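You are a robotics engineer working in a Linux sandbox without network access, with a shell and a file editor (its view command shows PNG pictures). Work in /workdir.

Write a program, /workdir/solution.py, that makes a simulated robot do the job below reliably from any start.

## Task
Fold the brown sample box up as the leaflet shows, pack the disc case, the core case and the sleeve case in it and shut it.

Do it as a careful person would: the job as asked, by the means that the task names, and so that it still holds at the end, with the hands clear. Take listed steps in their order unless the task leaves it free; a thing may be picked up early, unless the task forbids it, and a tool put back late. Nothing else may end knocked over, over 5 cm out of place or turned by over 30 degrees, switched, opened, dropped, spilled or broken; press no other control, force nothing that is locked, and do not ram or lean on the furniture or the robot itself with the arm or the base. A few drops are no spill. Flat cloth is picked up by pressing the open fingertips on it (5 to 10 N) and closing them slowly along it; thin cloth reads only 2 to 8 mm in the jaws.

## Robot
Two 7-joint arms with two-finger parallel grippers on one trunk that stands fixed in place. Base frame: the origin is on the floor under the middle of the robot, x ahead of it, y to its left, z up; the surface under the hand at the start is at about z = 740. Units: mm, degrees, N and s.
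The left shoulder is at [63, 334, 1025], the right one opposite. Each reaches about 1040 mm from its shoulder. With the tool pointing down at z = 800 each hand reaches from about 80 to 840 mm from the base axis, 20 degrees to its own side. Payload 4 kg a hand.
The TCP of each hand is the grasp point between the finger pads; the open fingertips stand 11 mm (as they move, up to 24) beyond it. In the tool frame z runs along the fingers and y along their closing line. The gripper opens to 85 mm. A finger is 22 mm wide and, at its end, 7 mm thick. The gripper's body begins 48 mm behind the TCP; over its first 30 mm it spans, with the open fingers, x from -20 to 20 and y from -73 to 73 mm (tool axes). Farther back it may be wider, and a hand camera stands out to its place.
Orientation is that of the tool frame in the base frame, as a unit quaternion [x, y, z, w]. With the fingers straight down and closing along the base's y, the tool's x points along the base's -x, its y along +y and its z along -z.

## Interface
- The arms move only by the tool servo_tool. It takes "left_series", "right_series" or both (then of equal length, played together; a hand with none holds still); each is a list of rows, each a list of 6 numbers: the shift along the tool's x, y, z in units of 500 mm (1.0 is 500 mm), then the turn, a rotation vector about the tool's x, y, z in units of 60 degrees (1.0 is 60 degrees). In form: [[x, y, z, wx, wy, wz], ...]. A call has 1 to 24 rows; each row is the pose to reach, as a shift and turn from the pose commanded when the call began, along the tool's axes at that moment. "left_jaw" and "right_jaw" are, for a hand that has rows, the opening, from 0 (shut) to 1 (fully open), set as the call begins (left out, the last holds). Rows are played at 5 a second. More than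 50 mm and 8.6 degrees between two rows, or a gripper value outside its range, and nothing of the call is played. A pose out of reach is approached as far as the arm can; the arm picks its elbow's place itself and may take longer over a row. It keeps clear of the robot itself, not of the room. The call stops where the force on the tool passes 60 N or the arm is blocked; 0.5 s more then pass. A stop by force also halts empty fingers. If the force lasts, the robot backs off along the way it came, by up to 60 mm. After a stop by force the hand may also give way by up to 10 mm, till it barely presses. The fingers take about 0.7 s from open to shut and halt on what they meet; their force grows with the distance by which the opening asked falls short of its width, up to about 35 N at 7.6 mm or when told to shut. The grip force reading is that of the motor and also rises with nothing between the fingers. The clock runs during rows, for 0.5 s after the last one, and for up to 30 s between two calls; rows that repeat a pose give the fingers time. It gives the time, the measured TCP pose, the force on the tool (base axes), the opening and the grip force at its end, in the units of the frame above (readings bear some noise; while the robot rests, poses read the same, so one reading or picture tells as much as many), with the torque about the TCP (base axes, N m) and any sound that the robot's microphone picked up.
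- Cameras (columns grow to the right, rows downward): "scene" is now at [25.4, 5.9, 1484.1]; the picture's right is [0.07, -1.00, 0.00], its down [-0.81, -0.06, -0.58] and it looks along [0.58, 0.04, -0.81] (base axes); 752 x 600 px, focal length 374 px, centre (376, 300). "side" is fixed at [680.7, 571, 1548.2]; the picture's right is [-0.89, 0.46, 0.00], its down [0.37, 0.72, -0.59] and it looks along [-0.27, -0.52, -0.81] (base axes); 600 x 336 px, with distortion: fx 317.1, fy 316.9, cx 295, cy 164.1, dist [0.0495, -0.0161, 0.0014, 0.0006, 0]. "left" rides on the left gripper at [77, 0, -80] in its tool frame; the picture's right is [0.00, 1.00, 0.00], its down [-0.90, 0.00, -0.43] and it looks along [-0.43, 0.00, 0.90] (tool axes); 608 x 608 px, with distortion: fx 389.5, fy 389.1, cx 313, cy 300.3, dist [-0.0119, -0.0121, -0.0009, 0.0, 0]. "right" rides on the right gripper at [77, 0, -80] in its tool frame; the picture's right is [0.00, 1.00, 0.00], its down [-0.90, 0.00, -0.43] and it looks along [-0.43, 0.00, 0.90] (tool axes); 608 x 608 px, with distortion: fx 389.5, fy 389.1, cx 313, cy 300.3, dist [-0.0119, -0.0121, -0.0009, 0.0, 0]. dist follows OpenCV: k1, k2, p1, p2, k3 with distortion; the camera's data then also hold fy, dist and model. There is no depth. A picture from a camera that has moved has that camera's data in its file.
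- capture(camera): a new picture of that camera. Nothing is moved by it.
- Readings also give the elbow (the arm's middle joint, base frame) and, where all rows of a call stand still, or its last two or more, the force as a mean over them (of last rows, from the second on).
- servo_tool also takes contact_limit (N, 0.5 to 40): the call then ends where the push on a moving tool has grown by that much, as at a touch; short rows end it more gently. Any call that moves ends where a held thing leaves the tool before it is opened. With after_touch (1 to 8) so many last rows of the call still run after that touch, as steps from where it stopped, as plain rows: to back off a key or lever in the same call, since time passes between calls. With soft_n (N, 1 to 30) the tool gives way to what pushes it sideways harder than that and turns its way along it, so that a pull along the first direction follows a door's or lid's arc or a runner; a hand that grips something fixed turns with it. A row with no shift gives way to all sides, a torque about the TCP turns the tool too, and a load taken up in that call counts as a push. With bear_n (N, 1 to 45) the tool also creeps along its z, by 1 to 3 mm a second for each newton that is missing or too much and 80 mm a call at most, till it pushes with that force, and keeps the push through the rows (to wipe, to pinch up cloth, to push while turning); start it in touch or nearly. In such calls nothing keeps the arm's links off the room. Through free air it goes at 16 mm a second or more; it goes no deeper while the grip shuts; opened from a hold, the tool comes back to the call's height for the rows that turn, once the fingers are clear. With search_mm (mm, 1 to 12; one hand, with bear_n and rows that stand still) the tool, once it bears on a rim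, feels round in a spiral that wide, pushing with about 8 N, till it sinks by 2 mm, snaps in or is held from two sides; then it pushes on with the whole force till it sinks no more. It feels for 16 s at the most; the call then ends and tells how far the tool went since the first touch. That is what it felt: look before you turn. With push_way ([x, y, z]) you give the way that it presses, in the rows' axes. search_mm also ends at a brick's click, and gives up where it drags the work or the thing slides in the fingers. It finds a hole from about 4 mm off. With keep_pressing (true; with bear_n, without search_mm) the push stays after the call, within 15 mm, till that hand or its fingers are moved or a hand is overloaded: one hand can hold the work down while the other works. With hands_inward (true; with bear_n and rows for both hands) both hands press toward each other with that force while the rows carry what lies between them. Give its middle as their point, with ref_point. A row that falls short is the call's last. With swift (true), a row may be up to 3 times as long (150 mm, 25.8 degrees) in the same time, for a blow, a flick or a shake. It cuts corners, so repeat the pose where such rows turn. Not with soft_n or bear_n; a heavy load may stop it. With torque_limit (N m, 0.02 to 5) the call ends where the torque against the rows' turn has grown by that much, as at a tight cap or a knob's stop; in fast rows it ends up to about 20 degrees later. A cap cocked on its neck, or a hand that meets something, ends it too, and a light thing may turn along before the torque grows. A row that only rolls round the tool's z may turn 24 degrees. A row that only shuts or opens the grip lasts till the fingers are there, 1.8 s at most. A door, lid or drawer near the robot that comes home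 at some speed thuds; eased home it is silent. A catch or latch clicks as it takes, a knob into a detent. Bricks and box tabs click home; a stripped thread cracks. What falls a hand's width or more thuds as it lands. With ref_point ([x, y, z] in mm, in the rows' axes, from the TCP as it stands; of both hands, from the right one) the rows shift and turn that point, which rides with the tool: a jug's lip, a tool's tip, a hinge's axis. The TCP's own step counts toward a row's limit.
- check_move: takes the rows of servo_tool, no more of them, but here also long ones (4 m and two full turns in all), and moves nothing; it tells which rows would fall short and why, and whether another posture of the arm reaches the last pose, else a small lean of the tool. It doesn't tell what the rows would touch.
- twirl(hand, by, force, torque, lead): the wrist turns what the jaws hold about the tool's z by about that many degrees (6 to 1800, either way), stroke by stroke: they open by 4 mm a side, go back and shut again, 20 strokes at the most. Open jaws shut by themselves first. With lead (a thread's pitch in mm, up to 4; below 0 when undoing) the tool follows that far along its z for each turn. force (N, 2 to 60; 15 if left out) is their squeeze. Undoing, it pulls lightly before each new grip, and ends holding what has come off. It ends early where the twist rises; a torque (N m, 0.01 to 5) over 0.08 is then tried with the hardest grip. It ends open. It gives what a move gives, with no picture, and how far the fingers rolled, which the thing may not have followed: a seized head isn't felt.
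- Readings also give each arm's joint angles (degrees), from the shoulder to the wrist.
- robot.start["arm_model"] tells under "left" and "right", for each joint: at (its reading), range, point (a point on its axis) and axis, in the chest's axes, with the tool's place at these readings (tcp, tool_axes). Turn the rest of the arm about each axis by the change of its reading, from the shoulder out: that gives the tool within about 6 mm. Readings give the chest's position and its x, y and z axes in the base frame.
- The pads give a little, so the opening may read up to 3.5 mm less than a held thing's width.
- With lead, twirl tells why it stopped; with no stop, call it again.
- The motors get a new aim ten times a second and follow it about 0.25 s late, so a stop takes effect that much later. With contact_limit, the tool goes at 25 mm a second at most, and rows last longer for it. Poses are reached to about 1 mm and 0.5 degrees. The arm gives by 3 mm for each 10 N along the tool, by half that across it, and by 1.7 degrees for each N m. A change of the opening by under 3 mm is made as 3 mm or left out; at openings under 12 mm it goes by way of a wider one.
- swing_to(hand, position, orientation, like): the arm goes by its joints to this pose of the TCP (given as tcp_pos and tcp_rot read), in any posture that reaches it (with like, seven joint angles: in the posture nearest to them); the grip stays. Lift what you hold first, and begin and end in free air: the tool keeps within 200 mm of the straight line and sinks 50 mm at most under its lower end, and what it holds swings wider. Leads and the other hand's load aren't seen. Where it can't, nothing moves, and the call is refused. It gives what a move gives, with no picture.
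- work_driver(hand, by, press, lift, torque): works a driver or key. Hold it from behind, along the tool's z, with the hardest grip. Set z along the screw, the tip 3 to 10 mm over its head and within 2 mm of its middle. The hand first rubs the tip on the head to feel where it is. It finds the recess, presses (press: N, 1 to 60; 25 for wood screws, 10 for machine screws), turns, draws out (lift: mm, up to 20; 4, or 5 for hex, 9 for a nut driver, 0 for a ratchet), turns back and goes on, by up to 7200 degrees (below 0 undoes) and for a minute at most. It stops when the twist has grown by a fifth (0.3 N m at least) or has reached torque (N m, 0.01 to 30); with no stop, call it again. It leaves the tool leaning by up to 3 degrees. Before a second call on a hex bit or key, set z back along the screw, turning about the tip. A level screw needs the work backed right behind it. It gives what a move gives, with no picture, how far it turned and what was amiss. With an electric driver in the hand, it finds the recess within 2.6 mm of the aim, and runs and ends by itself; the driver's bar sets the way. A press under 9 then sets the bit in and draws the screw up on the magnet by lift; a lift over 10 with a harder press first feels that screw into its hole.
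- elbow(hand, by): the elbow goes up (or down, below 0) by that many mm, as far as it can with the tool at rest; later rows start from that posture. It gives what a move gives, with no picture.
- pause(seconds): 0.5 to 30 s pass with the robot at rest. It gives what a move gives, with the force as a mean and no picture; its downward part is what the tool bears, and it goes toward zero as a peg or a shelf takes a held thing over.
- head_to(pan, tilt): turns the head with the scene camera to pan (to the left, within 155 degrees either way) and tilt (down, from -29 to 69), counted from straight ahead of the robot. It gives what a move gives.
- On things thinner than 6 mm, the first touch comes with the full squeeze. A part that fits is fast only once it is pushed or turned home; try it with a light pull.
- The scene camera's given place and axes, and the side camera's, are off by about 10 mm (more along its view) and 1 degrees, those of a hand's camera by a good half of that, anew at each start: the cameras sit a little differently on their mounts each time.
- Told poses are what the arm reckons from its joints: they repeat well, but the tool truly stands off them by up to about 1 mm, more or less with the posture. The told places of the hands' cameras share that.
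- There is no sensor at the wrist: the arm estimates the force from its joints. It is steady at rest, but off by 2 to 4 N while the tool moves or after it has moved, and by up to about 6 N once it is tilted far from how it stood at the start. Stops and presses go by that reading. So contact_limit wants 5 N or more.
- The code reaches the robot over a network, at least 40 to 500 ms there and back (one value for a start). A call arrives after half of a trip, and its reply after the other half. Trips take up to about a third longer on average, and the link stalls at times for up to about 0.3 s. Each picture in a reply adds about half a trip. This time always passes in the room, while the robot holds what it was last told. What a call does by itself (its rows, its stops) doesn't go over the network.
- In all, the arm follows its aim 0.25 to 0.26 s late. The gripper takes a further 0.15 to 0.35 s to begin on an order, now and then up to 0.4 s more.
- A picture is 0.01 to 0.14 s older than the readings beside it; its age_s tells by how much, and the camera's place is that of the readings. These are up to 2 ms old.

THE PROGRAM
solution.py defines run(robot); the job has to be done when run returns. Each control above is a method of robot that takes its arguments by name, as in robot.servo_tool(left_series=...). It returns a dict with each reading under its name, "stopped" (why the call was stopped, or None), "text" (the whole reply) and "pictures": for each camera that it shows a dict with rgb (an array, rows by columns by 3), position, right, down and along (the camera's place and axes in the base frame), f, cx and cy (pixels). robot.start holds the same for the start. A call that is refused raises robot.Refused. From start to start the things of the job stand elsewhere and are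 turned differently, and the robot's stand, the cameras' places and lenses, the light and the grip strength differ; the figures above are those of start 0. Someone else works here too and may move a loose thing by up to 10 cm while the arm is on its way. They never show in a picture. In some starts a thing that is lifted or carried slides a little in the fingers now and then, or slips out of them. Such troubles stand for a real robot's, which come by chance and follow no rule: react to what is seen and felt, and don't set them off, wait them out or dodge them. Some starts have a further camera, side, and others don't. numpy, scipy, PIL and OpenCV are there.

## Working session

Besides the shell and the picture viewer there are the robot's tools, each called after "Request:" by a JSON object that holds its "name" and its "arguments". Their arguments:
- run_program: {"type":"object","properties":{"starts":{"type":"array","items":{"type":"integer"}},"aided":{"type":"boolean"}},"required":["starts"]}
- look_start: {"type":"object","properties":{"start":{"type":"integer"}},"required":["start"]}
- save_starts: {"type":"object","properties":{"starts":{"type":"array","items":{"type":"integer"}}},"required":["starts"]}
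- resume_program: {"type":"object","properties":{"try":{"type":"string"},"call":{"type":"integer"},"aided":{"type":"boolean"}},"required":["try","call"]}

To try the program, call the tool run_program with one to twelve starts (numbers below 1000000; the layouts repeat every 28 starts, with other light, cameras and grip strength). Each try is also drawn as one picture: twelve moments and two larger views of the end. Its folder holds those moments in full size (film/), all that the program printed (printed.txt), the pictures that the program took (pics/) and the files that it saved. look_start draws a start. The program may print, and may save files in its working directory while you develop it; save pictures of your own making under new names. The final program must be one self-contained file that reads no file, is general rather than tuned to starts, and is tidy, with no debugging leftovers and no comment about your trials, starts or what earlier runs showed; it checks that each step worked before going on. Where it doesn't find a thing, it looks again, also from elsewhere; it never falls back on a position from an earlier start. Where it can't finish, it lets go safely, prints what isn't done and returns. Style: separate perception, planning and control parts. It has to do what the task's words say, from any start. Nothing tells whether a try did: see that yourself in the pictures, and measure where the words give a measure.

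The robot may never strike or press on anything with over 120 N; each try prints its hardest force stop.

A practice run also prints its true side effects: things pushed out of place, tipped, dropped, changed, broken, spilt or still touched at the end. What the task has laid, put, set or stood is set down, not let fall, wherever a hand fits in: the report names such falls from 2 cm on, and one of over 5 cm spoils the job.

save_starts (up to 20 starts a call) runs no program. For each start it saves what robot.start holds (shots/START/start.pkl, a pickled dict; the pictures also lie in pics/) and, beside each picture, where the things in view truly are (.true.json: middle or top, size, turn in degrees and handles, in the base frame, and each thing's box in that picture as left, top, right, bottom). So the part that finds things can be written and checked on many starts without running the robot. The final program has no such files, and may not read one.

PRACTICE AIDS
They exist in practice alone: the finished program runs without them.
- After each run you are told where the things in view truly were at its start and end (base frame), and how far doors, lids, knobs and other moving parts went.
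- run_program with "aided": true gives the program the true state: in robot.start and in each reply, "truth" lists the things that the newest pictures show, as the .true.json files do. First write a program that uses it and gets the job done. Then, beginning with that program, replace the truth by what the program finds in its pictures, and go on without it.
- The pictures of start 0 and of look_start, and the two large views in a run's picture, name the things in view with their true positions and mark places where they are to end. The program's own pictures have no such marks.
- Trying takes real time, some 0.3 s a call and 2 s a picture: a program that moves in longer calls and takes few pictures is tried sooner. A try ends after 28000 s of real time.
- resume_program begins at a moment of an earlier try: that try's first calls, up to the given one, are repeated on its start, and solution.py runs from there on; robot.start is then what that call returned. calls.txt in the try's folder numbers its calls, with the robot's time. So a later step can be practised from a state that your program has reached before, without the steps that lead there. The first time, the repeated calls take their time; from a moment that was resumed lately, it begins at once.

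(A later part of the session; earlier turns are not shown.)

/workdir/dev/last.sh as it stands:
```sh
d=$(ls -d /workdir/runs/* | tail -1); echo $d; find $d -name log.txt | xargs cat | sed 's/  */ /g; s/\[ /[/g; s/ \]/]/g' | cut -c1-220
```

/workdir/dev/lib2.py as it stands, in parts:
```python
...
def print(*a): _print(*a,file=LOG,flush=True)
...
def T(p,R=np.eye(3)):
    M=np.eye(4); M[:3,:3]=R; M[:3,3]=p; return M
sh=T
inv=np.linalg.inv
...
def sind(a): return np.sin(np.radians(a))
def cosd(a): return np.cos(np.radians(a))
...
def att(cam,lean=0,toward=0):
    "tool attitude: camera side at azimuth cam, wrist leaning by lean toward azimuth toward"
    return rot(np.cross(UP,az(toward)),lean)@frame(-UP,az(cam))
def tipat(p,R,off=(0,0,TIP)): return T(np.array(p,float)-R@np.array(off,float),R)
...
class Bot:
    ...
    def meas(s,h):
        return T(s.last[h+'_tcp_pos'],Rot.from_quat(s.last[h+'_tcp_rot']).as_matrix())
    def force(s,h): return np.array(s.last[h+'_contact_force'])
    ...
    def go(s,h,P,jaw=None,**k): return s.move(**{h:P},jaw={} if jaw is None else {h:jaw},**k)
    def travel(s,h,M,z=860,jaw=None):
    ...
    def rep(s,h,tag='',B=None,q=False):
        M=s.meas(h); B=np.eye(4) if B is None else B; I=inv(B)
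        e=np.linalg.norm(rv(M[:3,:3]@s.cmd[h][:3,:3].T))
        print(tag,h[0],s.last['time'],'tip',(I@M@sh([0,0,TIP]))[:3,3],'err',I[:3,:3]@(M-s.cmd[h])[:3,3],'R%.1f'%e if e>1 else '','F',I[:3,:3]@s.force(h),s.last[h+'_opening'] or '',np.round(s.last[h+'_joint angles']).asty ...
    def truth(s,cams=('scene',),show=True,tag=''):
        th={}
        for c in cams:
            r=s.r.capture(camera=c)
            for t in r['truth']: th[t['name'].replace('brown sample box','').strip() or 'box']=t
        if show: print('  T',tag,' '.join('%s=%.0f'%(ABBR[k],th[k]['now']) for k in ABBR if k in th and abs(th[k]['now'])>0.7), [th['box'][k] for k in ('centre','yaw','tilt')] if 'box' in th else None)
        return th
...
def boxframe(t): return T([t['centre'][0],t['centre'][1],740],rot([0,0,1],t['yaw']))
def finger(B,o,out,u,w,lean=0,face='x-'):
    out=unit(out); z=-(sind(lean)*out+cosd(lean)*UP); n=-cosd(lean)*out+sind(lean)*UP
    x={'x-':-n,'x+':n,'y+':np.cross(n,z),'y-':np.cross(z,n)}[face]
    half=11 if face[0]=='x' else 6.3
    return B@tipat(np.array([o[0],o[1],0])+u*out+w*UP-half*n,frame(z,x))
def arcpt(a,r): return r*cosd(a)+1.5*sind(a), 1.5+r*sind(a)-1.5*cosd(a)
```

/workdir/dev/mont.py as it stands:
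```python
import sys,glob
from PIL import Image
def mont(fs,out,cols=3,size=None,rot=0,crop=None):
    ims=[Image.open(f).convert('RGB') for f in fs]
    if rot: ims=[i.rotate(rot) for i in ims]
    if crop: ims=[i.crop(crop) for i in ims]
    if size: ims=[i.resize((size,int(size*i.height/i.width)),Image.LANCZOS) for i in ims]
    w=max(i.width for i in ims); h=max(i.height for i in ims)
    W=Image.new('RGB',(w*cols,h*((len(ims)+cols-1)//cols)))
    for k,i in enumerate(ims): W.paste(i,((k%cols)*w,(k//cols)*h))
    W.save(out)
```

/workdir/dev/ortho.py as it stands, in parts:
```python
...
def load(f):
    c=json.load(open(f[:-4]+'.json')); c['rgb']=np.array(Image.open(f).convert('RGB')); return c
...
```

View /workdir/start0/pics/000_scene.png

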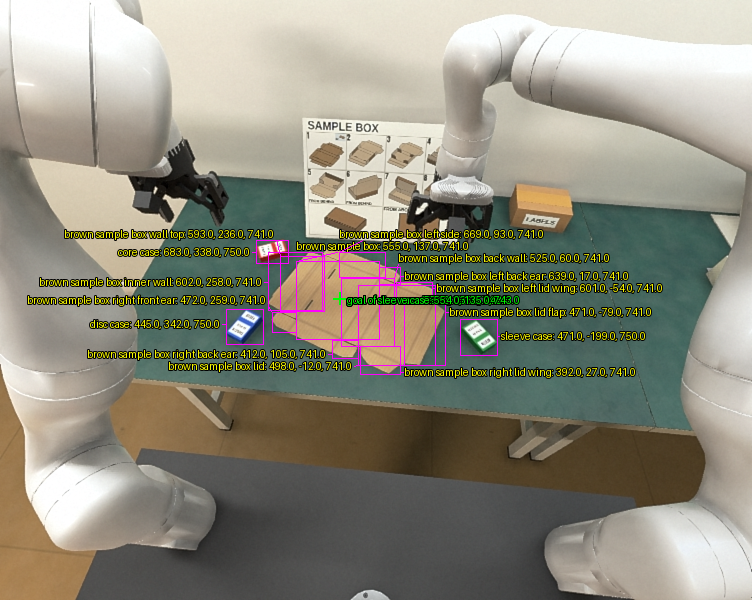

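```bash
cd /workdir; dev/last.sh; ls runs/015_start21 runs/015_start21/* | head -80; ls pics | head -50; ls runs/004_start16/pics runs/003_start16/pics
```

```text
/workdir/runs/015_start21
 T [[445.0, 47.0, 741.0], 173.0, 0]
press l 11.7 tip [-49.2 -29.7 4.2] err [0.8 0.3 14.2] F [7.5 -4.8 27.7] [10 52 -15 88 -10 48 -5]
in r 23.8 tip [152.8 -0.1 -0.1] err [7.1 -0.2 0.4] F [10.5 1.1 5.] [61 43 4 103 -5 34 -61]
up r 28.7 tip [133.9 -0.5 30.] err [0.5 -0.5 0.4] F [0.4 -0.3 -1.1] 
 T [[446.0, 46.0, 741.0], 173.0, 0]
 T [[446.0, 46.0, 741.0], 173.0, 0]
in r 41.6 tip [146.2 -0.7 -0.2] err [5.3 -0.7 0.3] F [7.9 0.2 3.] [48 44 -16 102 18 36 8]
up r 46.5 tip [128.6 0.1 29.9] err [-0.1 0.2 0.3] F [0.3 0.5 -1.2] 
 T [[447.0, 45.0, 741.0], 173.0, 0]
 T [[447.0, 45.0, 741.0], 173.0, 0]
in r 66.3 tip [138.7 175.4 0.1] err [6.9 0.5 0.6] F [11.4 -0.6 5.5] [44 34 1 131 -3 16 -46]
up r 69.6 tip [123.7 174.5 21.9] err [0.2 -0.4 0.1] F [0.1 -0.6 -0.5] 
 T RW=1 [[447.0, 44.0, 742.0], 173.0, 0]
 T RW=1 [[447.0, 44.0, 742.0], 173.0, 0]
press l 84.4 tip [-29.3 50.3 -10.5] err [0.7 0.3 3.2] F [1.5 -1.2 6.] 85.7 [27 52 -22 88 25 44 38]
drag l 88.0 tip [-29.6 13.5 -10.2] err [0.4 3.4 3.5] F [1.1 3.8 4.7] 85.1 
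 T [[448.0, 45.0, 741.0], 173.0, 0]
turn l 91.9 tip [-30.6 11.3 -10.2] err [-0.6 1.3 3.5] F [0. -0.2 4.8] 85.1 
 T [[448.0, 45.0, 741.0], 173.0, 0]
runs/015_start21/calls.txt
runs/015_start21/film.png
runs/015_start21/log.txt
runs/015_start21/printed.txt
runs/015_start21/solution.py

runs/015_start21:
calls.txt
film
film.png
log.txt
pics
printed.txt
solution.py

runs/015_start21/film:
00_0s.png
01_6s.png
02_17s.png
03_29s.png
04_37s.png
05_47s.png
06_49s.png
07_60s.png
08_70s.png
09_82s.png
10_88s.png
11_94s.png

runs/015_start21/pics:
000_left.json
000_left.png
000_right.json
000_right.png
000_scene.json
000_scene.png
000_side.json
000_side.png
001_scene.json
001_scene.png
014_scene.json
014_scene.png
016_scene.json
016_scene.png
024_scene.json
024_scene.png
026_scene.json
026_scene.png
038_scene.json
038_scene.png
040_scene.json
040_scene.png
048_scene.json
048_scene.png
050_scene.json
050_scene.png
runs/003_start16/pics:
000_left.json
000_left.png
000_right.json
000_right.png
000_scene.json
000_scene.png
000_side.json
000_side.png

runs/004_start16/pics:
000_left.json
000_left.png
000_right.json
000_right.png
000_scene.json
000_scene.png
000_side.json
000_side.png
003_right.json
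003_right.png
006_right.json
006_right.png
008_right.json
008_right.png
010_right.json
010_right.png
012_right.json
012_right.png
015_right.json
015_right.png
018_right.json
018_right.png
020_right.json
020_right.png
022_right.json
022_right.png
026_right.json
026_right.png
028_right.json
028_right.png
031_right.json
031_right.png
033_right.json
033_right.png
```

```bash
cd /workdir; cat shots/21/pics/*scene*.true.json 2>/dev/null | python3 -c "
import json,sys
d=json.load(sys.stdin)
for t in (d if isinstance(d,list) else d.values()): print(t)
" | cut -c1-420; ls shots/21 shots/21/pics
```

```text
0.0
[{'name': 'brown sample box', 'centre': [445.0, 47.0, 741.0], 'size': [203.0, 123.0, 3.0], 'yaw': 173.0, 'tilt': 0, 'foot_top_z': [740.0, 743.0], 'box': [339, 262, 393, 326]}, {'name': 'disc case', 'centre': [332.0, 331.0, 750.0], 'size': [44.0, 74.0, 20.0], 'yaw': -46.0, 'tilt': 0, 'foot_top_z': [740.0, 760.0], 'box': [249, 308, 278, 338]}, {'name': 'brown sample box inside', 'top': [445.0, 45.0, 743.0], 'size': [17
shots/21:
pics
start.pkl

shots/21/pics:
000_left.json
000_left.png
000_left.true.json
000_right.json
000_right.png
000_right.true.json
000_scene.json
000_scene.png
000_scene.true.json
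000_side.json
000_side.png
000_side.true.json
```

```bash
cd /workdir; python3 -c "
import json
d=json.load(open('shots/21/pics/000_scene.true.json'))
for k,v in d.items():
    if isinstance(v,list):
        for t in v: print(t)
    else: print(k,v)
"; python3 -c "
import sys; sys.path.insert(0,'dev')
from mont import mont
mont(['runs/004_start16/pics/%03d_right.png'%i for i in (3,6,8,10)],'/tmp/m.png',cols=2,rot=180)
"
```

```text
time_s 0.0
{'name': 'brown sample box', 'centre': [445.0, 47.0, 741.0], 'size': [203.0, 123.0, 3.0], 'yaw': 173.0, 'tilt': 0, 'foot_top_z': [740.0, 743.0], 'box': [339, 262, 393, 326]}
{'name': 'disc case', 'centre': [332.0, 331.0, 750.0], 'size': [44.0, 74.0, 20.0], 'yaw': -46.0, 'tilt': 0, 'foot_top_z': [740.0, 760.0], 'box': [249, 308, 278, 338]}
{'name': 'brown sample box inside', 'top': [445.0, 45.0, 743.0], 'size': [176.0, 86.0], 'yaw': 173.0}
{'name': 'core case', 'centre': [461.0, 282.0, 750.0], 'size': [44.0, 74.0, 20.0], 'yaw': -136.0, 'tilt': 0, 'foot_top_z': [740.0, 760.0], 'box': [274, 272, 304, 297]}
{'name': 'sleeve case', 'centre': [422.0, -301.0, 750.0], 'size': [44.0, 74.0, 20.0], 'yaw': -139.0, 'tilt': 0, 'foot_top_z': [740.0, 760.0], 'box': [472, 288, 502, 315]}
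{'name': 'brown sample box left lid wing', 'centre': [535.0, -128.0, 741.0], 'handles': [[544.0, -139.0, 741.0]], 'moves': 'turns', 'axis': [-0.13, -0.99, 0.0], 'pivot': [521.0, -124.0, 741.0], 'now': 0.0, 'shut_open': [90.0, 0.0], 'box': [407, 264, 440, 275]}
{'name': 'brown sample box left back ear', 'centre': [556.0, -50.0, 741.0], 'handles': [[545.0, -66.0, 741.0]], 'moves': 'turns', 'axis': [-0.99, 0.13, 0.0], 'pivot': [559.0, -27.0, 741.0], 'now': 0.0, 'shut_open': [90.0, 0.0], 'box': [392, 257, 408, 269]}
{'name': 'brown sample box lid', 'centre': [425.0, -111.0, 741.0], 'moves': 'turns', 'axis': [-0.99, 0.13, 0.0], 'pivot': [432.0, -55.0, 741.0], 'now': -0.0, 'shut_open': [90.0, 0.0], 'box': [397, 270, 442, 334]}
{'name': 'brown sample box lid flap', 'centre': [415.0, -183.0, 741.0], 'handles': [[414.0, -192.0, 741.0]], 'moves': 'turns', 'axis': [-0.99, 0.13, 0.0], 'pivot': [417.0, -167.0, 741.0], 'now': 0.0, 'shut_open': [90.0, 0.0], 'box': [438, 277, 453, 332]}
{'name': 'brown sample box back wall', 'centre': [435.0, -35.0, 741.0], 'moves': 'turns', 'axis': [-0.99, 0.13, 0.0], 'pivot': [437.0, -15.0, 741.0], 'now': -0.0, 'shut_open': [90.0, 0.0], 'box': [382, 268, 406, 329]}
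{'name': 'brown sample box inner wall', 'centre': [462.0, 175.0, 741.0], 'handles': [[463.0, 187.0, 741.0]], 'moves': 'turns', 'axis': [0.99, -0.13, 0.0], 'pivot': [459.0, 155.0, 741.0], 'now': 0.0, 'shut_open': [90.0, 0.0], 'box': [310, 260, 339, 317]}
{'name': 'brown sample box left side', 'centre': [566.0, 31.0, 741.0], 'moves': 'turns', 'axis': [-0.13, -0.99, 0.0], 'pivot': [546.0, 33.0, 741.0], 'now': 0.0, 'shut_open': [90.0, 0.0], 'box': [355, 252, 393, 267]}
{'name': 'brown sample box wall top', 'centre': [459.0, 152.0, 741.0], 'moves': 'turns', 'axis': [0.99, -0.13, 0.0], 'pivot': [458.0, 148.0, 741.0], 'now': -0.0, 'shut_open': [90.0, 0.0], 'box': [323, 261, 341, 317]}
{'name': 'brown sample box front wall', 'centre': [456.0, 128.0, 741.0], 'moves': 'turns', 'axis': [0.99, -0.13, 0.0], 'pivot': [453.0, 108.0, 741.0], 'now': -0.0, 'shut_open': [90.0, 0.0], 'box': [325, 260, 354, 320]}
{'name': 'brown sample box left front ear', 'centre': [577.0, 114.0, 741.0], 'handles': [[571.0, 134.0, 741.0]], 'moves': 'turns', 'axis': [0.99, -0.13, 0.0], 'pivot': [574.0, 88.0, 741.0], 'now': -0.0, 'shut_open': [90.0, 0.0], 'box': [339, 252, 357, 262]}
{'name': 'brown sample box right lid wing', 'centre': [313.0, -99.0, 741.0], 'handles': [[302.0, -107.0, 741.0]], 'moves': 'turns', 'axis': [0.13, 0.99, 0.0], 'pivot': [328.0, -99.0, 741.0], 'now': 0.0, 'shut_open': [90.0, 0.0], 'box': [400, 327, 436, 344]}
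```

View /tmp/m.png

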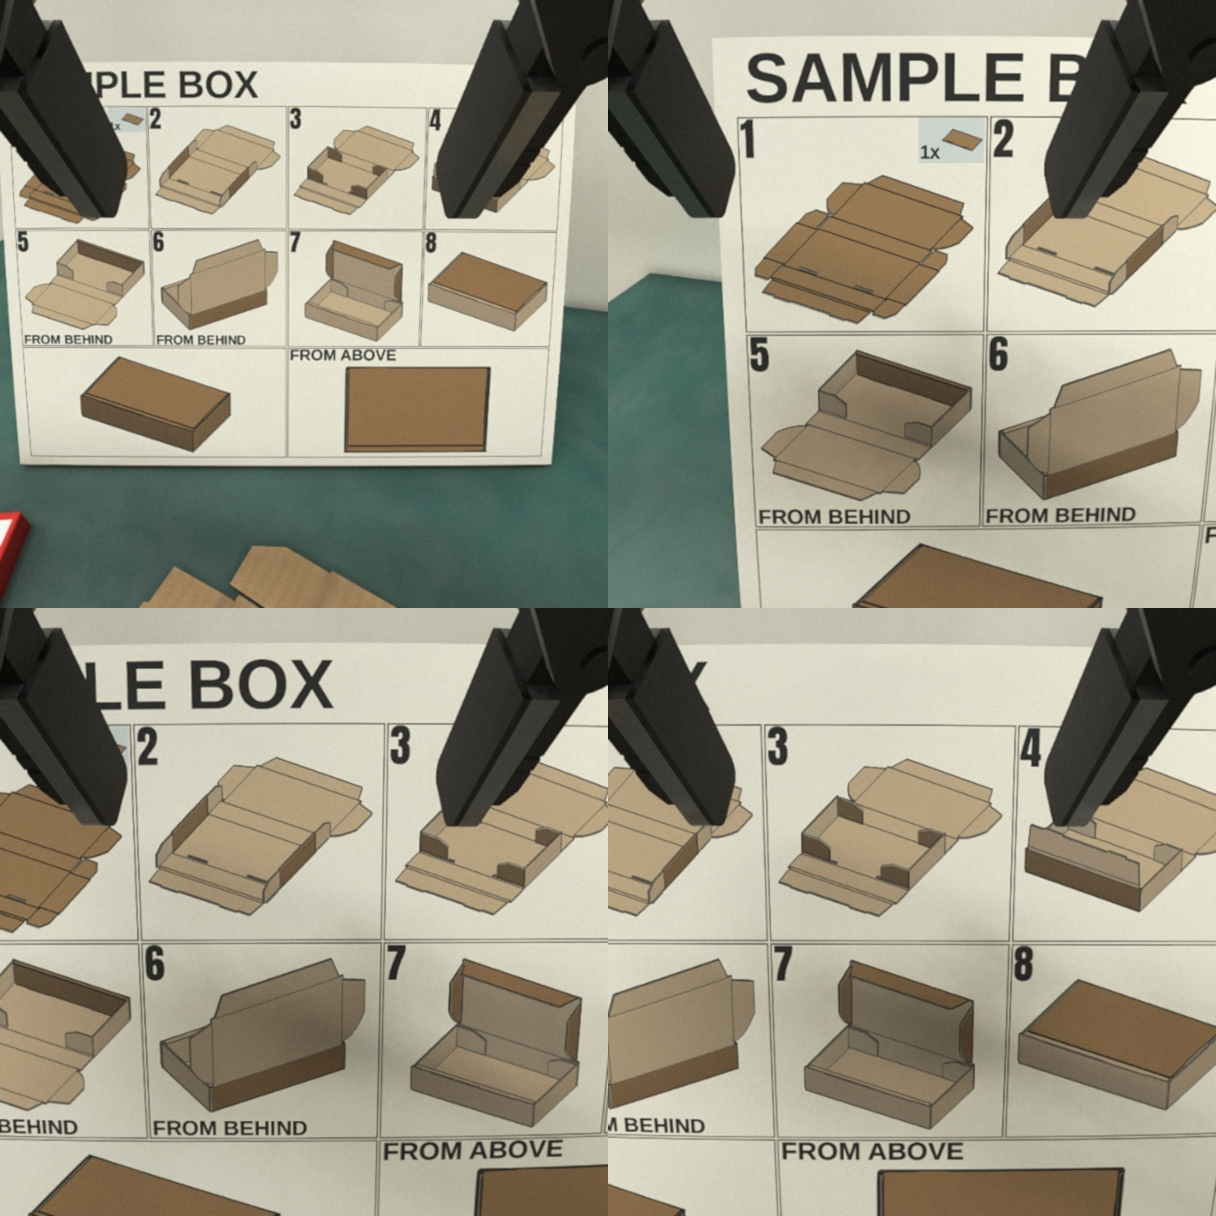

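```bash
cd /workdir; cat > dev/e7.py <<'EOF'
def probe(b,h,B,o,out,L,d,z0,face,lean=0,top=12):
    F=lambda u,w: finger(B,o,out,u,w,lean,face)
    mv=lambda P,**k: b.go(h,P,**k)
    if np.linalg.norm(b.cmd[h][:3,:3]-F(0,0)[:3,:3])>.1: b.travel(h,F(L+5,30),jaw=0)
    mv([F(L+5,8),F(L+5,z0)],step=8)
    s=''
    for w in [0,2,4,6,8,10,12]:
        mv(F(L-d-w*w/(2*L),z0+w),step=4,hold=1)
        I=inv(B); e=I[:3,:3]@(b.meas(h)-b.cmd[h])[:3,3]; f=I[:3,:3]@b.force(h)
        s+=' | %d: e %.1f %.1f F %.0f %.0f'%(w,e@out,e[2],f@out,f[2])
        if e@out<1.5: break
    print(h[0],face,'d',d,'z',z0,'lean',lean,s)
    mv(F(L+5,z0+w),step=8)
def run(robot):
    b=Bot(robot)
    th=b.truth(); B=boxframe(th['box'])
    L=lambda x,y,z: B@tipat([x,y,z],att(180,20,240))
    b.travel('left',L(-50,-30,20),jaw=0); b.go('left',L(-50,-30,-15),step=4,hold=2); b.rep('left','press',B,1)
    X=np.array([1.,0,0])
    for face in ('y+','x+'):
        for d,z0,lean in ((8,-.5,0),(8,.5,0),(12,-.5,0),(12,-1.5,0),(12,-.5,5),(12,-.5,-5)):
            probe(b,'right',B,[101.5,0],X,41.0,d,z0,face,lean)
        th=b.truth(); B=boxframe(th['box'])
    b.travel('right',T([450,-300,900],att(0)))
    b.go('left',L(-50,-30,20))
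    D=lambda x,y,z: B@tipat([x,y,z],att(180))
    for z in (0,-4,-10):
        b.go('left',D(0,40,20)); b.go('left',D(0,40,z),step=4,hold=2); b.rep('left','press',B)
        b.go('left',D(0,10,z),step=4,hold=2); b.rep('left','drag',B); b.truth()
        b.go('left',D(0,10,20))
EOF
cat dev/lib2.py dev/e7.py > solution.py
```

```text
(no output)
```

Request:
{"name": "run_program", "arguments": {"starts": [21], "aided": true}}

```text
start 21: the program ran to its end; ended at 205 s after 125 calls; force stops 0; side effects: none; picture: runs/016_start21/film.png
truly, at the start (base frame, mm): brown sample box middle [445.0, 47.0, 741.0], turned 173.0 degrees; disc case middle [332.0, 331.0, 750.0], turned -46.0 degrees; brown sample box inside top [445.0, 45.0, 743.0], turned 173.0 degrees; core case middle [461.0, 282.0, 750.0], turned -136.0 degrees; sleeve case middle [422.0, -301.0, 750.0], turned -139.0 degrees; brown sample box left lid wing middle [535.0, -128.0, 741.0], turned to 0.0 degrees (shut 90.0, open 0.0); brown sample box left back ear middle [556.0, -50.0, 741.0], turned to 0.0 degrees (shut 90.0, open 0.0); brown sample box lid middle [425.0, -111.0, 741.0], turned to -0.0 degrees (shut 90.0, open 0.0); brown sample box lid flap middle [415.0, -183.0, 741.0], turned to 0.0 degrees (shut 90.0, open 0.0); brown sample box back wall middle [435.0, -35.0, 741.0], turned to -0.0 degrees (shut 90.0, open 0.0); brown sample box inner wall middle [462.0, 175.0, 741.0], turned to 0.0 degrees (shut 90.0, open 0.0); brown sample box left side middle [566.0, 31.0, 741.0], turned to 0.0 degrees (shut 90.0, open 0.0); brown sample box wall top middle [459.0, 152.0, 741.0], turned to -0.0 degrees (shut 90.0, open 0.0); brown sample box front wall middle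 [456.0, 128.0, 741.0], turned to -0.0 degrees (shut 90.0, open 0.0); brown sample box left front ear middle [577.0, 114.0, 741.0], turned to -0.0 degrees (shut 90.0, open 0.0); brown sample box right lid wing middle [313.0, -99.0, 741.0], turned to 0.0 degrees (shut 90.0, open 0.0)
truly, at the end (base frame, mm): brown sample box middle [454.0, 42.0, 741.0], turned 174.0 degrees; disc case middle [332.0, 331.0, 750.0], turned -46.0 degrees; brown sample box inside top [454.0, 40.0, 743.0], turned 174.0 degrees; core case middle [461.0, 282.0, 750.0], turned -136.0 degrees; sleeve case middle [422.0, -301.0, 750.0], turned -139.0 degrees; brown sample box back wall middle [445.0, -40.0, 742.0], turned to 0.0 degrees (shut 90.0, open 0.0); brown sample box front wall middle [462.0, 124.0, 742.0], turned to 0.1 degrees (shut 90.0, open 0.0); brown sample box wall top middle [465.0, 148.0, 742.0], turned to -0.0 degrees (shut 90.0, open 0.0); brown sample box right side middle [332.0, 55.0, 742.0], turned to 0.1 degrees (shut 90.0, open 0.0); brown sample box left side middle [575.0, 29.0, 742.0], turned to 0.1 degrees (shut 90.0, open 0.0); brown sample box inner wall middle [467.0, 171.0, 742.0], turned to -0.0 degrees (shut 90.0, open 0.0); brown sample box right back ear middle [324.0, -27.0, 742.0], turned to 0.1 degrees (shut 90.0, open 0.0); brown sample box left back ear middle [566.0, -52.0, 742.0], turned to 0.1 degrees (shut 90.0, open 0.0); brown sample box lid middle [437.0, -116.0, 742.0], turned to -0.0 degrees (shut 90.0, open 0.0); brown sample box right front ear middle [341.0, 138.0, 742.0], turned to 0.1 degrees (shut 90.0, open 0.0); brown sample box left front ear middle [584.0, 113.0, 742.0], turned to 0.1 degrees (shut 90.0, open 0.0)
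truly, parts that move: brown sample box left lid wing turns from 90 (shut) to 0 (open) degrees: 0 at the start, 0 to 0 on the way, 0 at the end; brown sample box left back ear turns from 90 (shut) to 0 (open) degrees: 0 at the start, 0 to 0.1 on the way, 0.1 at the end; brown sample box lid turns from 90 (shut) to 0 (open) degrees: -0 at the start, -0.1 to -0 on the way, -0 at the end; brown sample box lid flap turns from 90 (shut) to 0 (open) degrees: 0 at the start, 0 to 0 on the way, -0 at the end; brown sample box back wall turns from 90 (shut) to 0 (open) degrees: -0 at the start, -0 to 0.1 on the way, 0 at the end; brown sample box inner wall turns from 90 (shut) to 0 (open) degrees: 0 at the start, 0 to 0 on the way, -0 at the end; brown sample box left side turns from 90 (shut) to 0 (open) degrees: 0 at the start, 0 to 0.1 on the way, 0.1 at the end; brown sample box wall top turns from 90 (shut) to 0 (open) degrees: -0 at the start, -0 to -0 on the way, -0 at the end
```

```bash
/workdir/dev/last.sh
```

```text
/workdir/runs/016_start21
 T [[445.0, 47.0, 741.0], 173.0, 0]
press l 11.9 tip [-49.6 -29.7 4.] err [0.5 0.2 19.] F [11.2 -6.8 36.4] [9 52 -15 88 -10 48 -5]
r y+ d 8 z -0.5 lean 0 | 0: e 5.7 0.5 F 10 3 | 2: e 5.6 -1.5 F 10 -1 | 4: e 5.4 -1.8 F 9 -1 | 6: e 5.5 -2.2 F 10 -1 | 8: e 5.1 -1.5 F 9 -2 | 10: e 5.4 -2.6 F 8 -2 | 12: e 5.3 -3.0 F 8 -2
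r y+ d 8 z 0.5 lean 0 | 0: e 1.5 1.9 F 3 4
r y+ d 12 z -0.5 lean 0 | 0: e 7.8 0.3 F 12 4 | 2: e 7.6 -1.7 F 12 1 | 4: e 7.8 -2.2 F 11 -1 | 6: e 7.5 -1.9 F 10 -1 | 8: e 7.3 -2.0 F 11 -2 | 10: e 7.3 -2.6 F 11 -2 | 12: e 7.5 -2.8 F 11 -2
r y+ d 12 z -1.5 lean 0 | 0: e 6.4 1.5 F 11 6 | 2: e 6.3 -0.5 F 10 2 | 4: e 6.5 -1.4 F 10 -0 | 6: e 6.4 -2.1 F 9 -1 | 8: e 6.5 -2.0 F 9 -1 | 10: e 6.5 -2.2 F 9 -3 | 12: e 6.5 -2.2 F 9 -2
r y+ d 12 z -0.5 lean 5 | 0: e 2.2 3.2 F 5 8 | 2: e 1.3 1.3 F 3 4
r y+ d 12 z -0.5 lean -5 | 0: e 5.9 0.0 F 10 3 | 2: e 5.9 -1.9 F 10 -0 | 4: e 5.8 -1.8 F 9 -1 | 6: e 5.9 -2.0 F 9 -1 | 8: e 5.8 -2.3 F 8 -2 | 10: e 5.8 -3.0 F 8 -2 | 12: e 5.8 -3.1 F 9 -2
 T [[450.0, 44.0, 741.0], 173.0, 0]
r x+ d 8 z -0.5 lean 0 | 0: e 7.5 0.3 F 12 4 | 2: e 7.4 -1.6 F 11 0 | 4: e 7.4 -2.0 F 11 -1 | 6: e 7.4 -2.3 F 11 -1 | 8: e 7.3 -2.5 F 10 -2 | 10: e 7.4 -2.4 F 9 -1 | 12: e 0.3 -0.4 F 0 -1
r x+ d 8 z 0.5 lean 0 | 0: e 6.6 0.0 F 10 2 | 2: e 6.7 -1.8 F 10 -0 | 4: e 6.6 -2.1 F 10 -1 | 6: e 6.7 -1.8 F 10 -1 | 8: e 6.6 -2.3 F 10 -1 | 10: e -0.1 -0.3 F 0 -0
r x+ d 12 z -0.5 lean 0 | 0: e 10.2 0.5 F 14 5 | 2: e 10.1 -1.5 F 13 0 | 4: e 10.0 -2.0 F 13 -1 | 6: e 10.1 -2.6 F 13 -2 | 8: e 10.0 -2.4 F 13 -3 | 10: e 9.8 -2.4 F 12 -3 | 12: e 9.9 -2.7 F 12 -3
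r x+ d 12 z -1.5 lean 0 | 0: e 9.2 1.5 F 13 7 | 2: e 9.2 -0.5 F 12 2 | 4: e 9.2 -2.0 F 12 -1 | 6: e 9.0 -2.6 F 12 -1 | 8: e 9.3 -2.4 F 12 -2 | 10: e 9.1 -2.4 F 11 -3 | 12: e 9.5 -2.2 F 11 -3
r x+ d 12 z -0.5 lean 5 | 0: e 8.5 1.9 F 11 7 | 2: e 8.6 -0.1 F 9 3 | 4: e 8.6 -1.9 F 10 -0 | 6: e 8.3 -1.9 F 10 -0 | 8: e 8.5 -2.2 F 10 -1 | 10: e 8.6 -2.3 F 10 -2 | 12: e 8.9 -2.3 F 11 -1
r x+ d 12 z -0.5 lean -5 | 0: e 8.3 0.2 F 11 4 | 2: e 8.2 -1.7 F 10 -0 | 4: e 8.5 -1.7 F 10 -1 | 6: e 8.2 -2.3 F 11 -1 | 8: e 8.2 -2.0 F 11 -2 | 10: e 8.4 -2.4 F 11 -2 | 12: e 1.5 -0.2 F -1 -0
 T [[454.0, 42.0, 741.0], 174.0, 0]
press l 182.8 tip [0.7 40.1 2.9] err [0.7 0.2 2.9] F [1.5 -2.8 5.8] 
drag l 185.7 tip [-0.3 12.4 2.8] err [-0.2 2.3 2.8] F [-0.1 2.7 3.2] 
 T [[454.0, 42.0, 741.0], 174.0, 0]
press l 191.1 tip [0.5 40.7 2.6] err [0.6 0.7 6.6] F [2.7 -2.9 11.3] 
drag l 194.0 tip [-1.5 16. 2.7] err [-1.3 5.8 6.7] F [-0.2 5.9 10.5] 
 T [[454.0, 42.0, 741.0], 174.0, 0]
press l 199.8 tip [1. 40.3 2.5] err [1.1 0.3 12.5] F [5.5 -4.8 22.4] 
drag l 202.7 tip [-2.8 21.1 2.4] err [-2.5 10.6 12.4] R1.5 F [0.7 10.4 18.1] 
 T [[454.0, 42.0, 741.0], 174.0, 0]
```

```bash
cd /workdir
cat > dev/f1.py <<'EOF'
def hold(b,h,B,x,y,toward,lean=18,force=42,cam=None,z=3):
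    "press on box point x,y; wrist leans to box azimuth toward"
    R=att(toward if cam is None else cam,lean,toward)
    M=B@tipat([x,y,z+(11 if cam is None else 6.3)*sind(lean)*.7],R)
    b.travel(h,M@sh([0,0,-25]),jaw=0); b.go(h,[M@sh([0,0,-3]),M@sh([0,0,force/2.2])],step=8,hold=1); b.rep(h,'hold',B,1)
    return M
def unhold(b,h,M): b.go(h,M@sh([0,0,-40]),step=20)
def lift(b,h,B,o,out,L,N,face,top=55,step=4):
    F=lambda u,w: finger(B,o,out,u,w,0,face)
    mv=lambda P,**k: b.go(h,P,**k)
    b.travel(h,F(L+6,25),jaw=0); mv([F(L+6,4),F(L+6,-1)],step=8)
    ru,rw=L-N/1.45,L-N/2.2
    mv(F(ru,-1),step=5,hold=0); b.rep(h,' in',B,1)
    mv([F(ru*cosd(a),rw*sind(a)+1) for a in range(5,top+1,10)],step=step); b.rep(h,' up',B)
    mv([F(L*cosd(top)+4,L*sind(top)+2),F(L+6,L*sind(top)+8)],step=8)
def shove(b,h,B,o,out,L,top,face,lo=20):
    F=lambda u,w: finger(B,o,out,u,w,0,face)
    mv=lambda P,**k: b.go(h,P,**k)
    def P(a):
        u,w=arcpt(a,L)
        if a<90: return F(u,max(w-11,1.5))
        return F(*arcpt(a,L-11))
    mv([F(L+6,2)]+[P(a) for a in list(range(lo,top,10))+[top]],step=8,hold=1); b.rep(h,' top %d'%top,B); b.truth()
    mv([P(a) for a in range(top-15,59,-15)]+[F(L*.5+8,60)],step=12); b.truth()
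def run(robot):
    b=Bot(robot)
    th=b.truth(); B=boxframe(th['box']); X=np.array([1.,0,0])
    M=hold(b,'left',B,-50,-20,180)
    lift(b,'right',B,[101.5,0],X,41,20,'x+'); th=b.truth(); B=boxframe(th['box'])
    shove(b,'right',B,[101.5,0],X,41,145,'x+')
    b.travel('right',B@tipat([150,200,100],att(180)))
    unhold(b,'left',M)
    M=hold(b,'left',B,-50,150,180)
    lift(b,'right',B,[97,172],X,32,22,'x+'); th=b.truth(); B=boxframe(th['box'])
    if th['right lid wing']['now']>10:
        shove(b,'right',B,[97,172],X,32,180,'x+')
    b.travel('right',T([450,-350,900],att(0)))
    unhold(b,'left',M)
EOF
cat dev/lib2.py dev/f1.py > solution.py
```

```text
(no output)
```

Request:
{"name": "run_program", "arguments": {"starts": [21], "aided": true}}

```text
start 21: the program ran to its end; ended at 72 s after 31 calls; force stops 0; side effects: none; picture: runs/017_start21/film.png
truly, at the start (base frame, mm): brown sample box middle [445.0, 47.0, 741.0], turned 173.0 degrees; disc case middle [332.0, 331.0, 750.0], turned -46.0 degrees; brown sample box inside top [445.0, 45.0, 743.0], turned 173.0 degrees; core case middle [461.0, 282.0, 750.0], turned -136.0 degrees; sleeve case middle [422.0, -301.0, 750.0], turned -139.0 degrees; brown sample box left lid wing middle [535.0, -128.0, 741.0], turned to 0.0 degrees (shut 90.0, open 0.0); brown sample box left back ear middle [556.0, -50.0, 741.0], turned to 0.0 degrees (shut 90.0, open 0.0); brown sample box lid middle [425.0, -111.0, 741.0], turned to -0.0 degrees (shut 90.0, open 0.0); brown sample box lid flap middle [415.0, -183.0, 741.0], turned to 0.0 degrees (shut 90.0, open 0.0); brown sample box back wall middle [435.0, -35.0, 741.0], turned to -0.0 degrees (shut 90.0, open 0.0); brown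 sample box inner wall middle [462.0, 175.0, 741.0], turned to 0.0 degrees (shut 90.0, open 0.0); brown sample box left side middle [566.0, 31.0, 741.0], turned to 0.0 degrees (shut 90.0, open 0.0); brown sample box wall top middle [459.0, 152.0, 741.0], turned to -0.0 degrees (shut 90.0, open 0.0); brown sample box front wall middle [456.0, 128.0, 741.0], turned to -0.0 degrees (shut 90.0, open 0.0); brown sample box left front ear middle [577.0, 114.0, 741.0], turned to -0.0 degrees (shut 90.0, open 0.0); brown sample box right lid wing middle [313.0, -99.0, 741.0], turned to 0.0 degrees (shut 90.0, open 0.0)
truly, at the end (base frame, mm): brown sample box middle [447.0, 44.0, 742.0], turned 174.0 degrees; disc case middle [332.0, 331.0, 750.0], turned -46.0 degrees; brown sample box inside top [447.0, 42.0, 743.0], turned 174.0 degrees; core case middle [461.0, 282.0, 750.0], turned -136.0 degrees; sleeve case middle [422.0, -301.0, 750.0], turned -139.0 degrees; brown sample box left lid wing middle [540.0, -129.0, 742.0], turned to 0.4 degrees (shut 90.0, open 0.0); brown sample box lid middle [429.0, -114.0, 741.0], turned to 0.1 degrees (shut 90.0, open 0.0); brown sample box left back ear middle [559.0, -51.0, 742.0], turned to 0.1 degrees (shut 90.0, open 0.0); brown sample box back wall middle [438.0, -38.0, 742.0], turned to -0.1 degrees (shut 90.0, open 0.0); brown sample box lid flap middle [421.0, -187.0, 742.0], turned to 0.2 degrees (shut 90.0, open 0.0); brown sample box right lid wing middle [333.0, -106.0, 756.0], turned to 93.8 degrees (shut 90.0, open 0.0); brown sample box left side middle [568.0, 30.0, 742.0], turned to 0.1 degrees (shut 90.0, open 0.0); brown sample box right back ear middle [331.0, -25.0, 761.0], turned to -0.6 degrees (shut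 90.0, open 0.0); brown sample box right side middle [340.0, 56.0, 761.0], turned to 73.3 degrees (shut 90.0, open 0.0); brown sample box left front ear middle [577.0, 114.0, 742.0], turned to 0.0 degrees (shut 90.0, open 0.0); brown sample box front wall middle [456.0, 126.0, 742.0], turned to 0.0 degrees (shut 90.0, open 0.0)
truly, parts that move: brown sample box left lid wing turns from 90 (shut) to 0 (open) degrees: 0 at the start, 0 to 0.4 on the way, 0.4 at the end; brown sample box left back ear turns from 90 (shut) to 0 (open) degrees: 0 at the start, 0 to 0.1 on the way, 0.1 at the end; brown sample box lid turns from 90 (shut) to 0 (open) degrees: -0 at the start, -0 to 0.1 on the way, 0.1 at the end; brown sample box lid flap turns from 90 (shut) to 0 (open) degrees: 0 at the start, 0 to 0.2 on the way, 0.2 at the end; brown sample box back wall turns from 90 (shut) to 0 (open) degrees: -0 at the start, -0.1 to 0.1 on the way, -0.1 at the end; brown sample box inner wall turns from 90 (shut) to 0 (open) degrees: 0 at the start, 0 to 0 on the way, -0 at the end; brown sample box left side turns from 90 (shut) to 0 (open) degrees: 0 at the start, 0 to 0.1 on the way, 0.1 at the end; brown sample box wall top turns from 90 (shut) to 0 (open) degrees: -0 at the start, -0 to -0 on the way, -0 at the end
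```

```bash
/workdir/dev/last.sh
```

```text
/workdir/runs/017_start21
 T [[445.0, 47.0, 741.0], 173.0, 0]
hold l 11.2 tip [-49.6 -19.2 5.2] err [-5.2 0.8 18.1] F [0.3 -4.8 30.9] [23 58 -9 70 1 69 -23]
 in r 22.3 tip [153.1 -0.1 -0.1] err [13. -0.2 0.9] R1.3 F [17.3 0.9 6.6] [61 43 3 103 -5 35 -60]
 up r 25.7 tip [139.5 0.3 30.6] err [11. 0.2 3.5] R1.1 F [16.7 3.4 11.8] 
 T RS=20 [[446.0, 46.0, 741.0], 173.0, 0]
 top 145 r 33.4 tip [91. -0.2 23.4] err [2.1 -0.2 3.5] F [5.1 1.2 6.] 
 T RS=138 RF=-6 RB=-6 [[446.0, 46.0, 741.0], 173.0, 0]
 T RS=73 [[446.0, 46.0, 741.0], 173.0, 0]
hold l 47.0 tip [-49.7 150.7 5.2] err [-5.3 0.6 18.1] F [-0. -5.4 26.1] [38 69 -9 43 -2 82 -35]
 in r 52.2 tip [140.1 173.8 0.3] err [14.6 1.6 1.3] R2.0 F [25.3 -3.3 10.7] [44 34 1 130 -5 18 -44]
 up r 54.3 tip [132.1 175.9 19.5] err [13.7 3.6 0.5] R1.9 F [23.5 2.1 9.] 
 T RS=73 RW=16 [[447.0, 44.0, 742.0], 174.0, 0]
!! hand gap 7 t 56.2
 top 180 r 62.4 tip [87.9 171.8 5.4] err [0.8 -0.3 2.4] F [3.8 0.7 9.3] 
 T RS=73 RW=172 [[447.0, 44.0, 742.0], 174.0, 0]
!! hand gap 7 t 62.4
 T RS=73 RW=94 [[447.0, 44.0, 742.0], 174.0, 0]
```

```bash
cd /workdir
python3 -c "
import pickle
s=pickle.load(open('shots/21/start.pkl','rb'))
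m=s['arm_model']
for h in ('left','right'):
    print(h,type(m[h]))
    for k,v in (m[h].items() if isinstance(m[h],dict) else enumerate(m[h])): print(' ',k,v)
print([k for k in s])
"; cat runs/017_start21/calls.txt | head -8 | cut -c1-200
```

```text
left <class 'dict'>
  at [25.57, 27.49, 42.07, 88.19, -18.98, 71.68, -160.75]
  range [[-175.0, 175.0], [-126.0, 126.0], [-175.0, 175.0], [2.0, 145.0], [-175.0, 175.0], [-117.0, 117.0], [-175.0, 175.0]]
  point [[60.0, 330.0, -128.4], [62.3, 334.8, 0.0], [152.7, 298.7, 186.6], [241.6, 250.9, 371.3], [429.8, 310.4, 303.8], [524.7, 343.4, 270.5], [524.7, 343.3, 103.0]]
  axis [[0.0, 0.0, -1.0], [0.4316, 0.9021, 0.0], [0.4164, -0.1992, 0.8871], [-0.2158, 0.9262, 0.3093], [0.8959, 0.3137, -0.3144], [-0.3303, 0.9439, 0.0005], [-0.0003, 0.0004, -1.0]]
  slides [False, False, False, False, False, False, False]
  tcp [524.7, 343.4, -39.0]
  tool_axes [[-1.0, -0.0006, 0.0003], [-0.0006, 1.0, 0.0004], [-0.0003, 0.0004, -1.0]]
right <class 'dict'>
  at [1.87, 34.45, -39.21, 73.11, 21.24, 79.66, 140.32]
  range [[-175.0, 175.0], [-126.0, 126.0], [-175.0, 175.0], [2.0, 145.0], [-175.0, 175.0], [-117.0, 117.0], [-175.0, 175.0]]
  point [[60.0, -330.0, -128.4], [60.2, -335.4, 0.0], [179.3, -337.9, 173.5], [294.8, -329.2, 349.2], [448.8, -193.1, 314.0], [528.8, -126.2, 295.0], [528.5, -126.0, 127.5]]
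  axis [[0.0, 0.0, 1.0], [-0.0326, 0.9995, 0.0], [-0.5654, -0.0184, -0.8246], [-0.5462, 0.7575, 0.3576], [-0.7557, -0.6298, 0.1798], [-0.64, 0.7683, 0.0012], [0.0011, -0.0007, 1.0]]
  slides [False, False, False, False, False, False, False]
  tcp [528.3, -125.9, -14.5]
  tool_axes [[-1.0, -0.002, 0.0011], [-0.002, 1.0, 0.0007], [-0.0011, 0.0007, -1.0]]
['stopped', 'text', 'time', 'left_tcp_pos', 'left_tcp_rot', 'left_contact_force', 'left_torque', 'left_opening', 'left_gripper_force', 'left_joint angles', 'left_elbow', 'right_tcp_pos', 'right_tcp_rot', 'right_contact_force', 'right_torque', 'right_opening', 'right_gripper_force', 'right_joint angles', 'right_elbow', 'chest position', 'chest axes', 'head pan, tilt', 'pictures', 'arm_model']
1 0.2 s capture
2 6.3 s servo_tool
3 8.8 s servo_tool
4 11.2 s servo_tool
5 17.0 s servo_tool
6 18.9 s servo_tool
7 20.6 s servo_tool
8 22.3 s servo_tool
```

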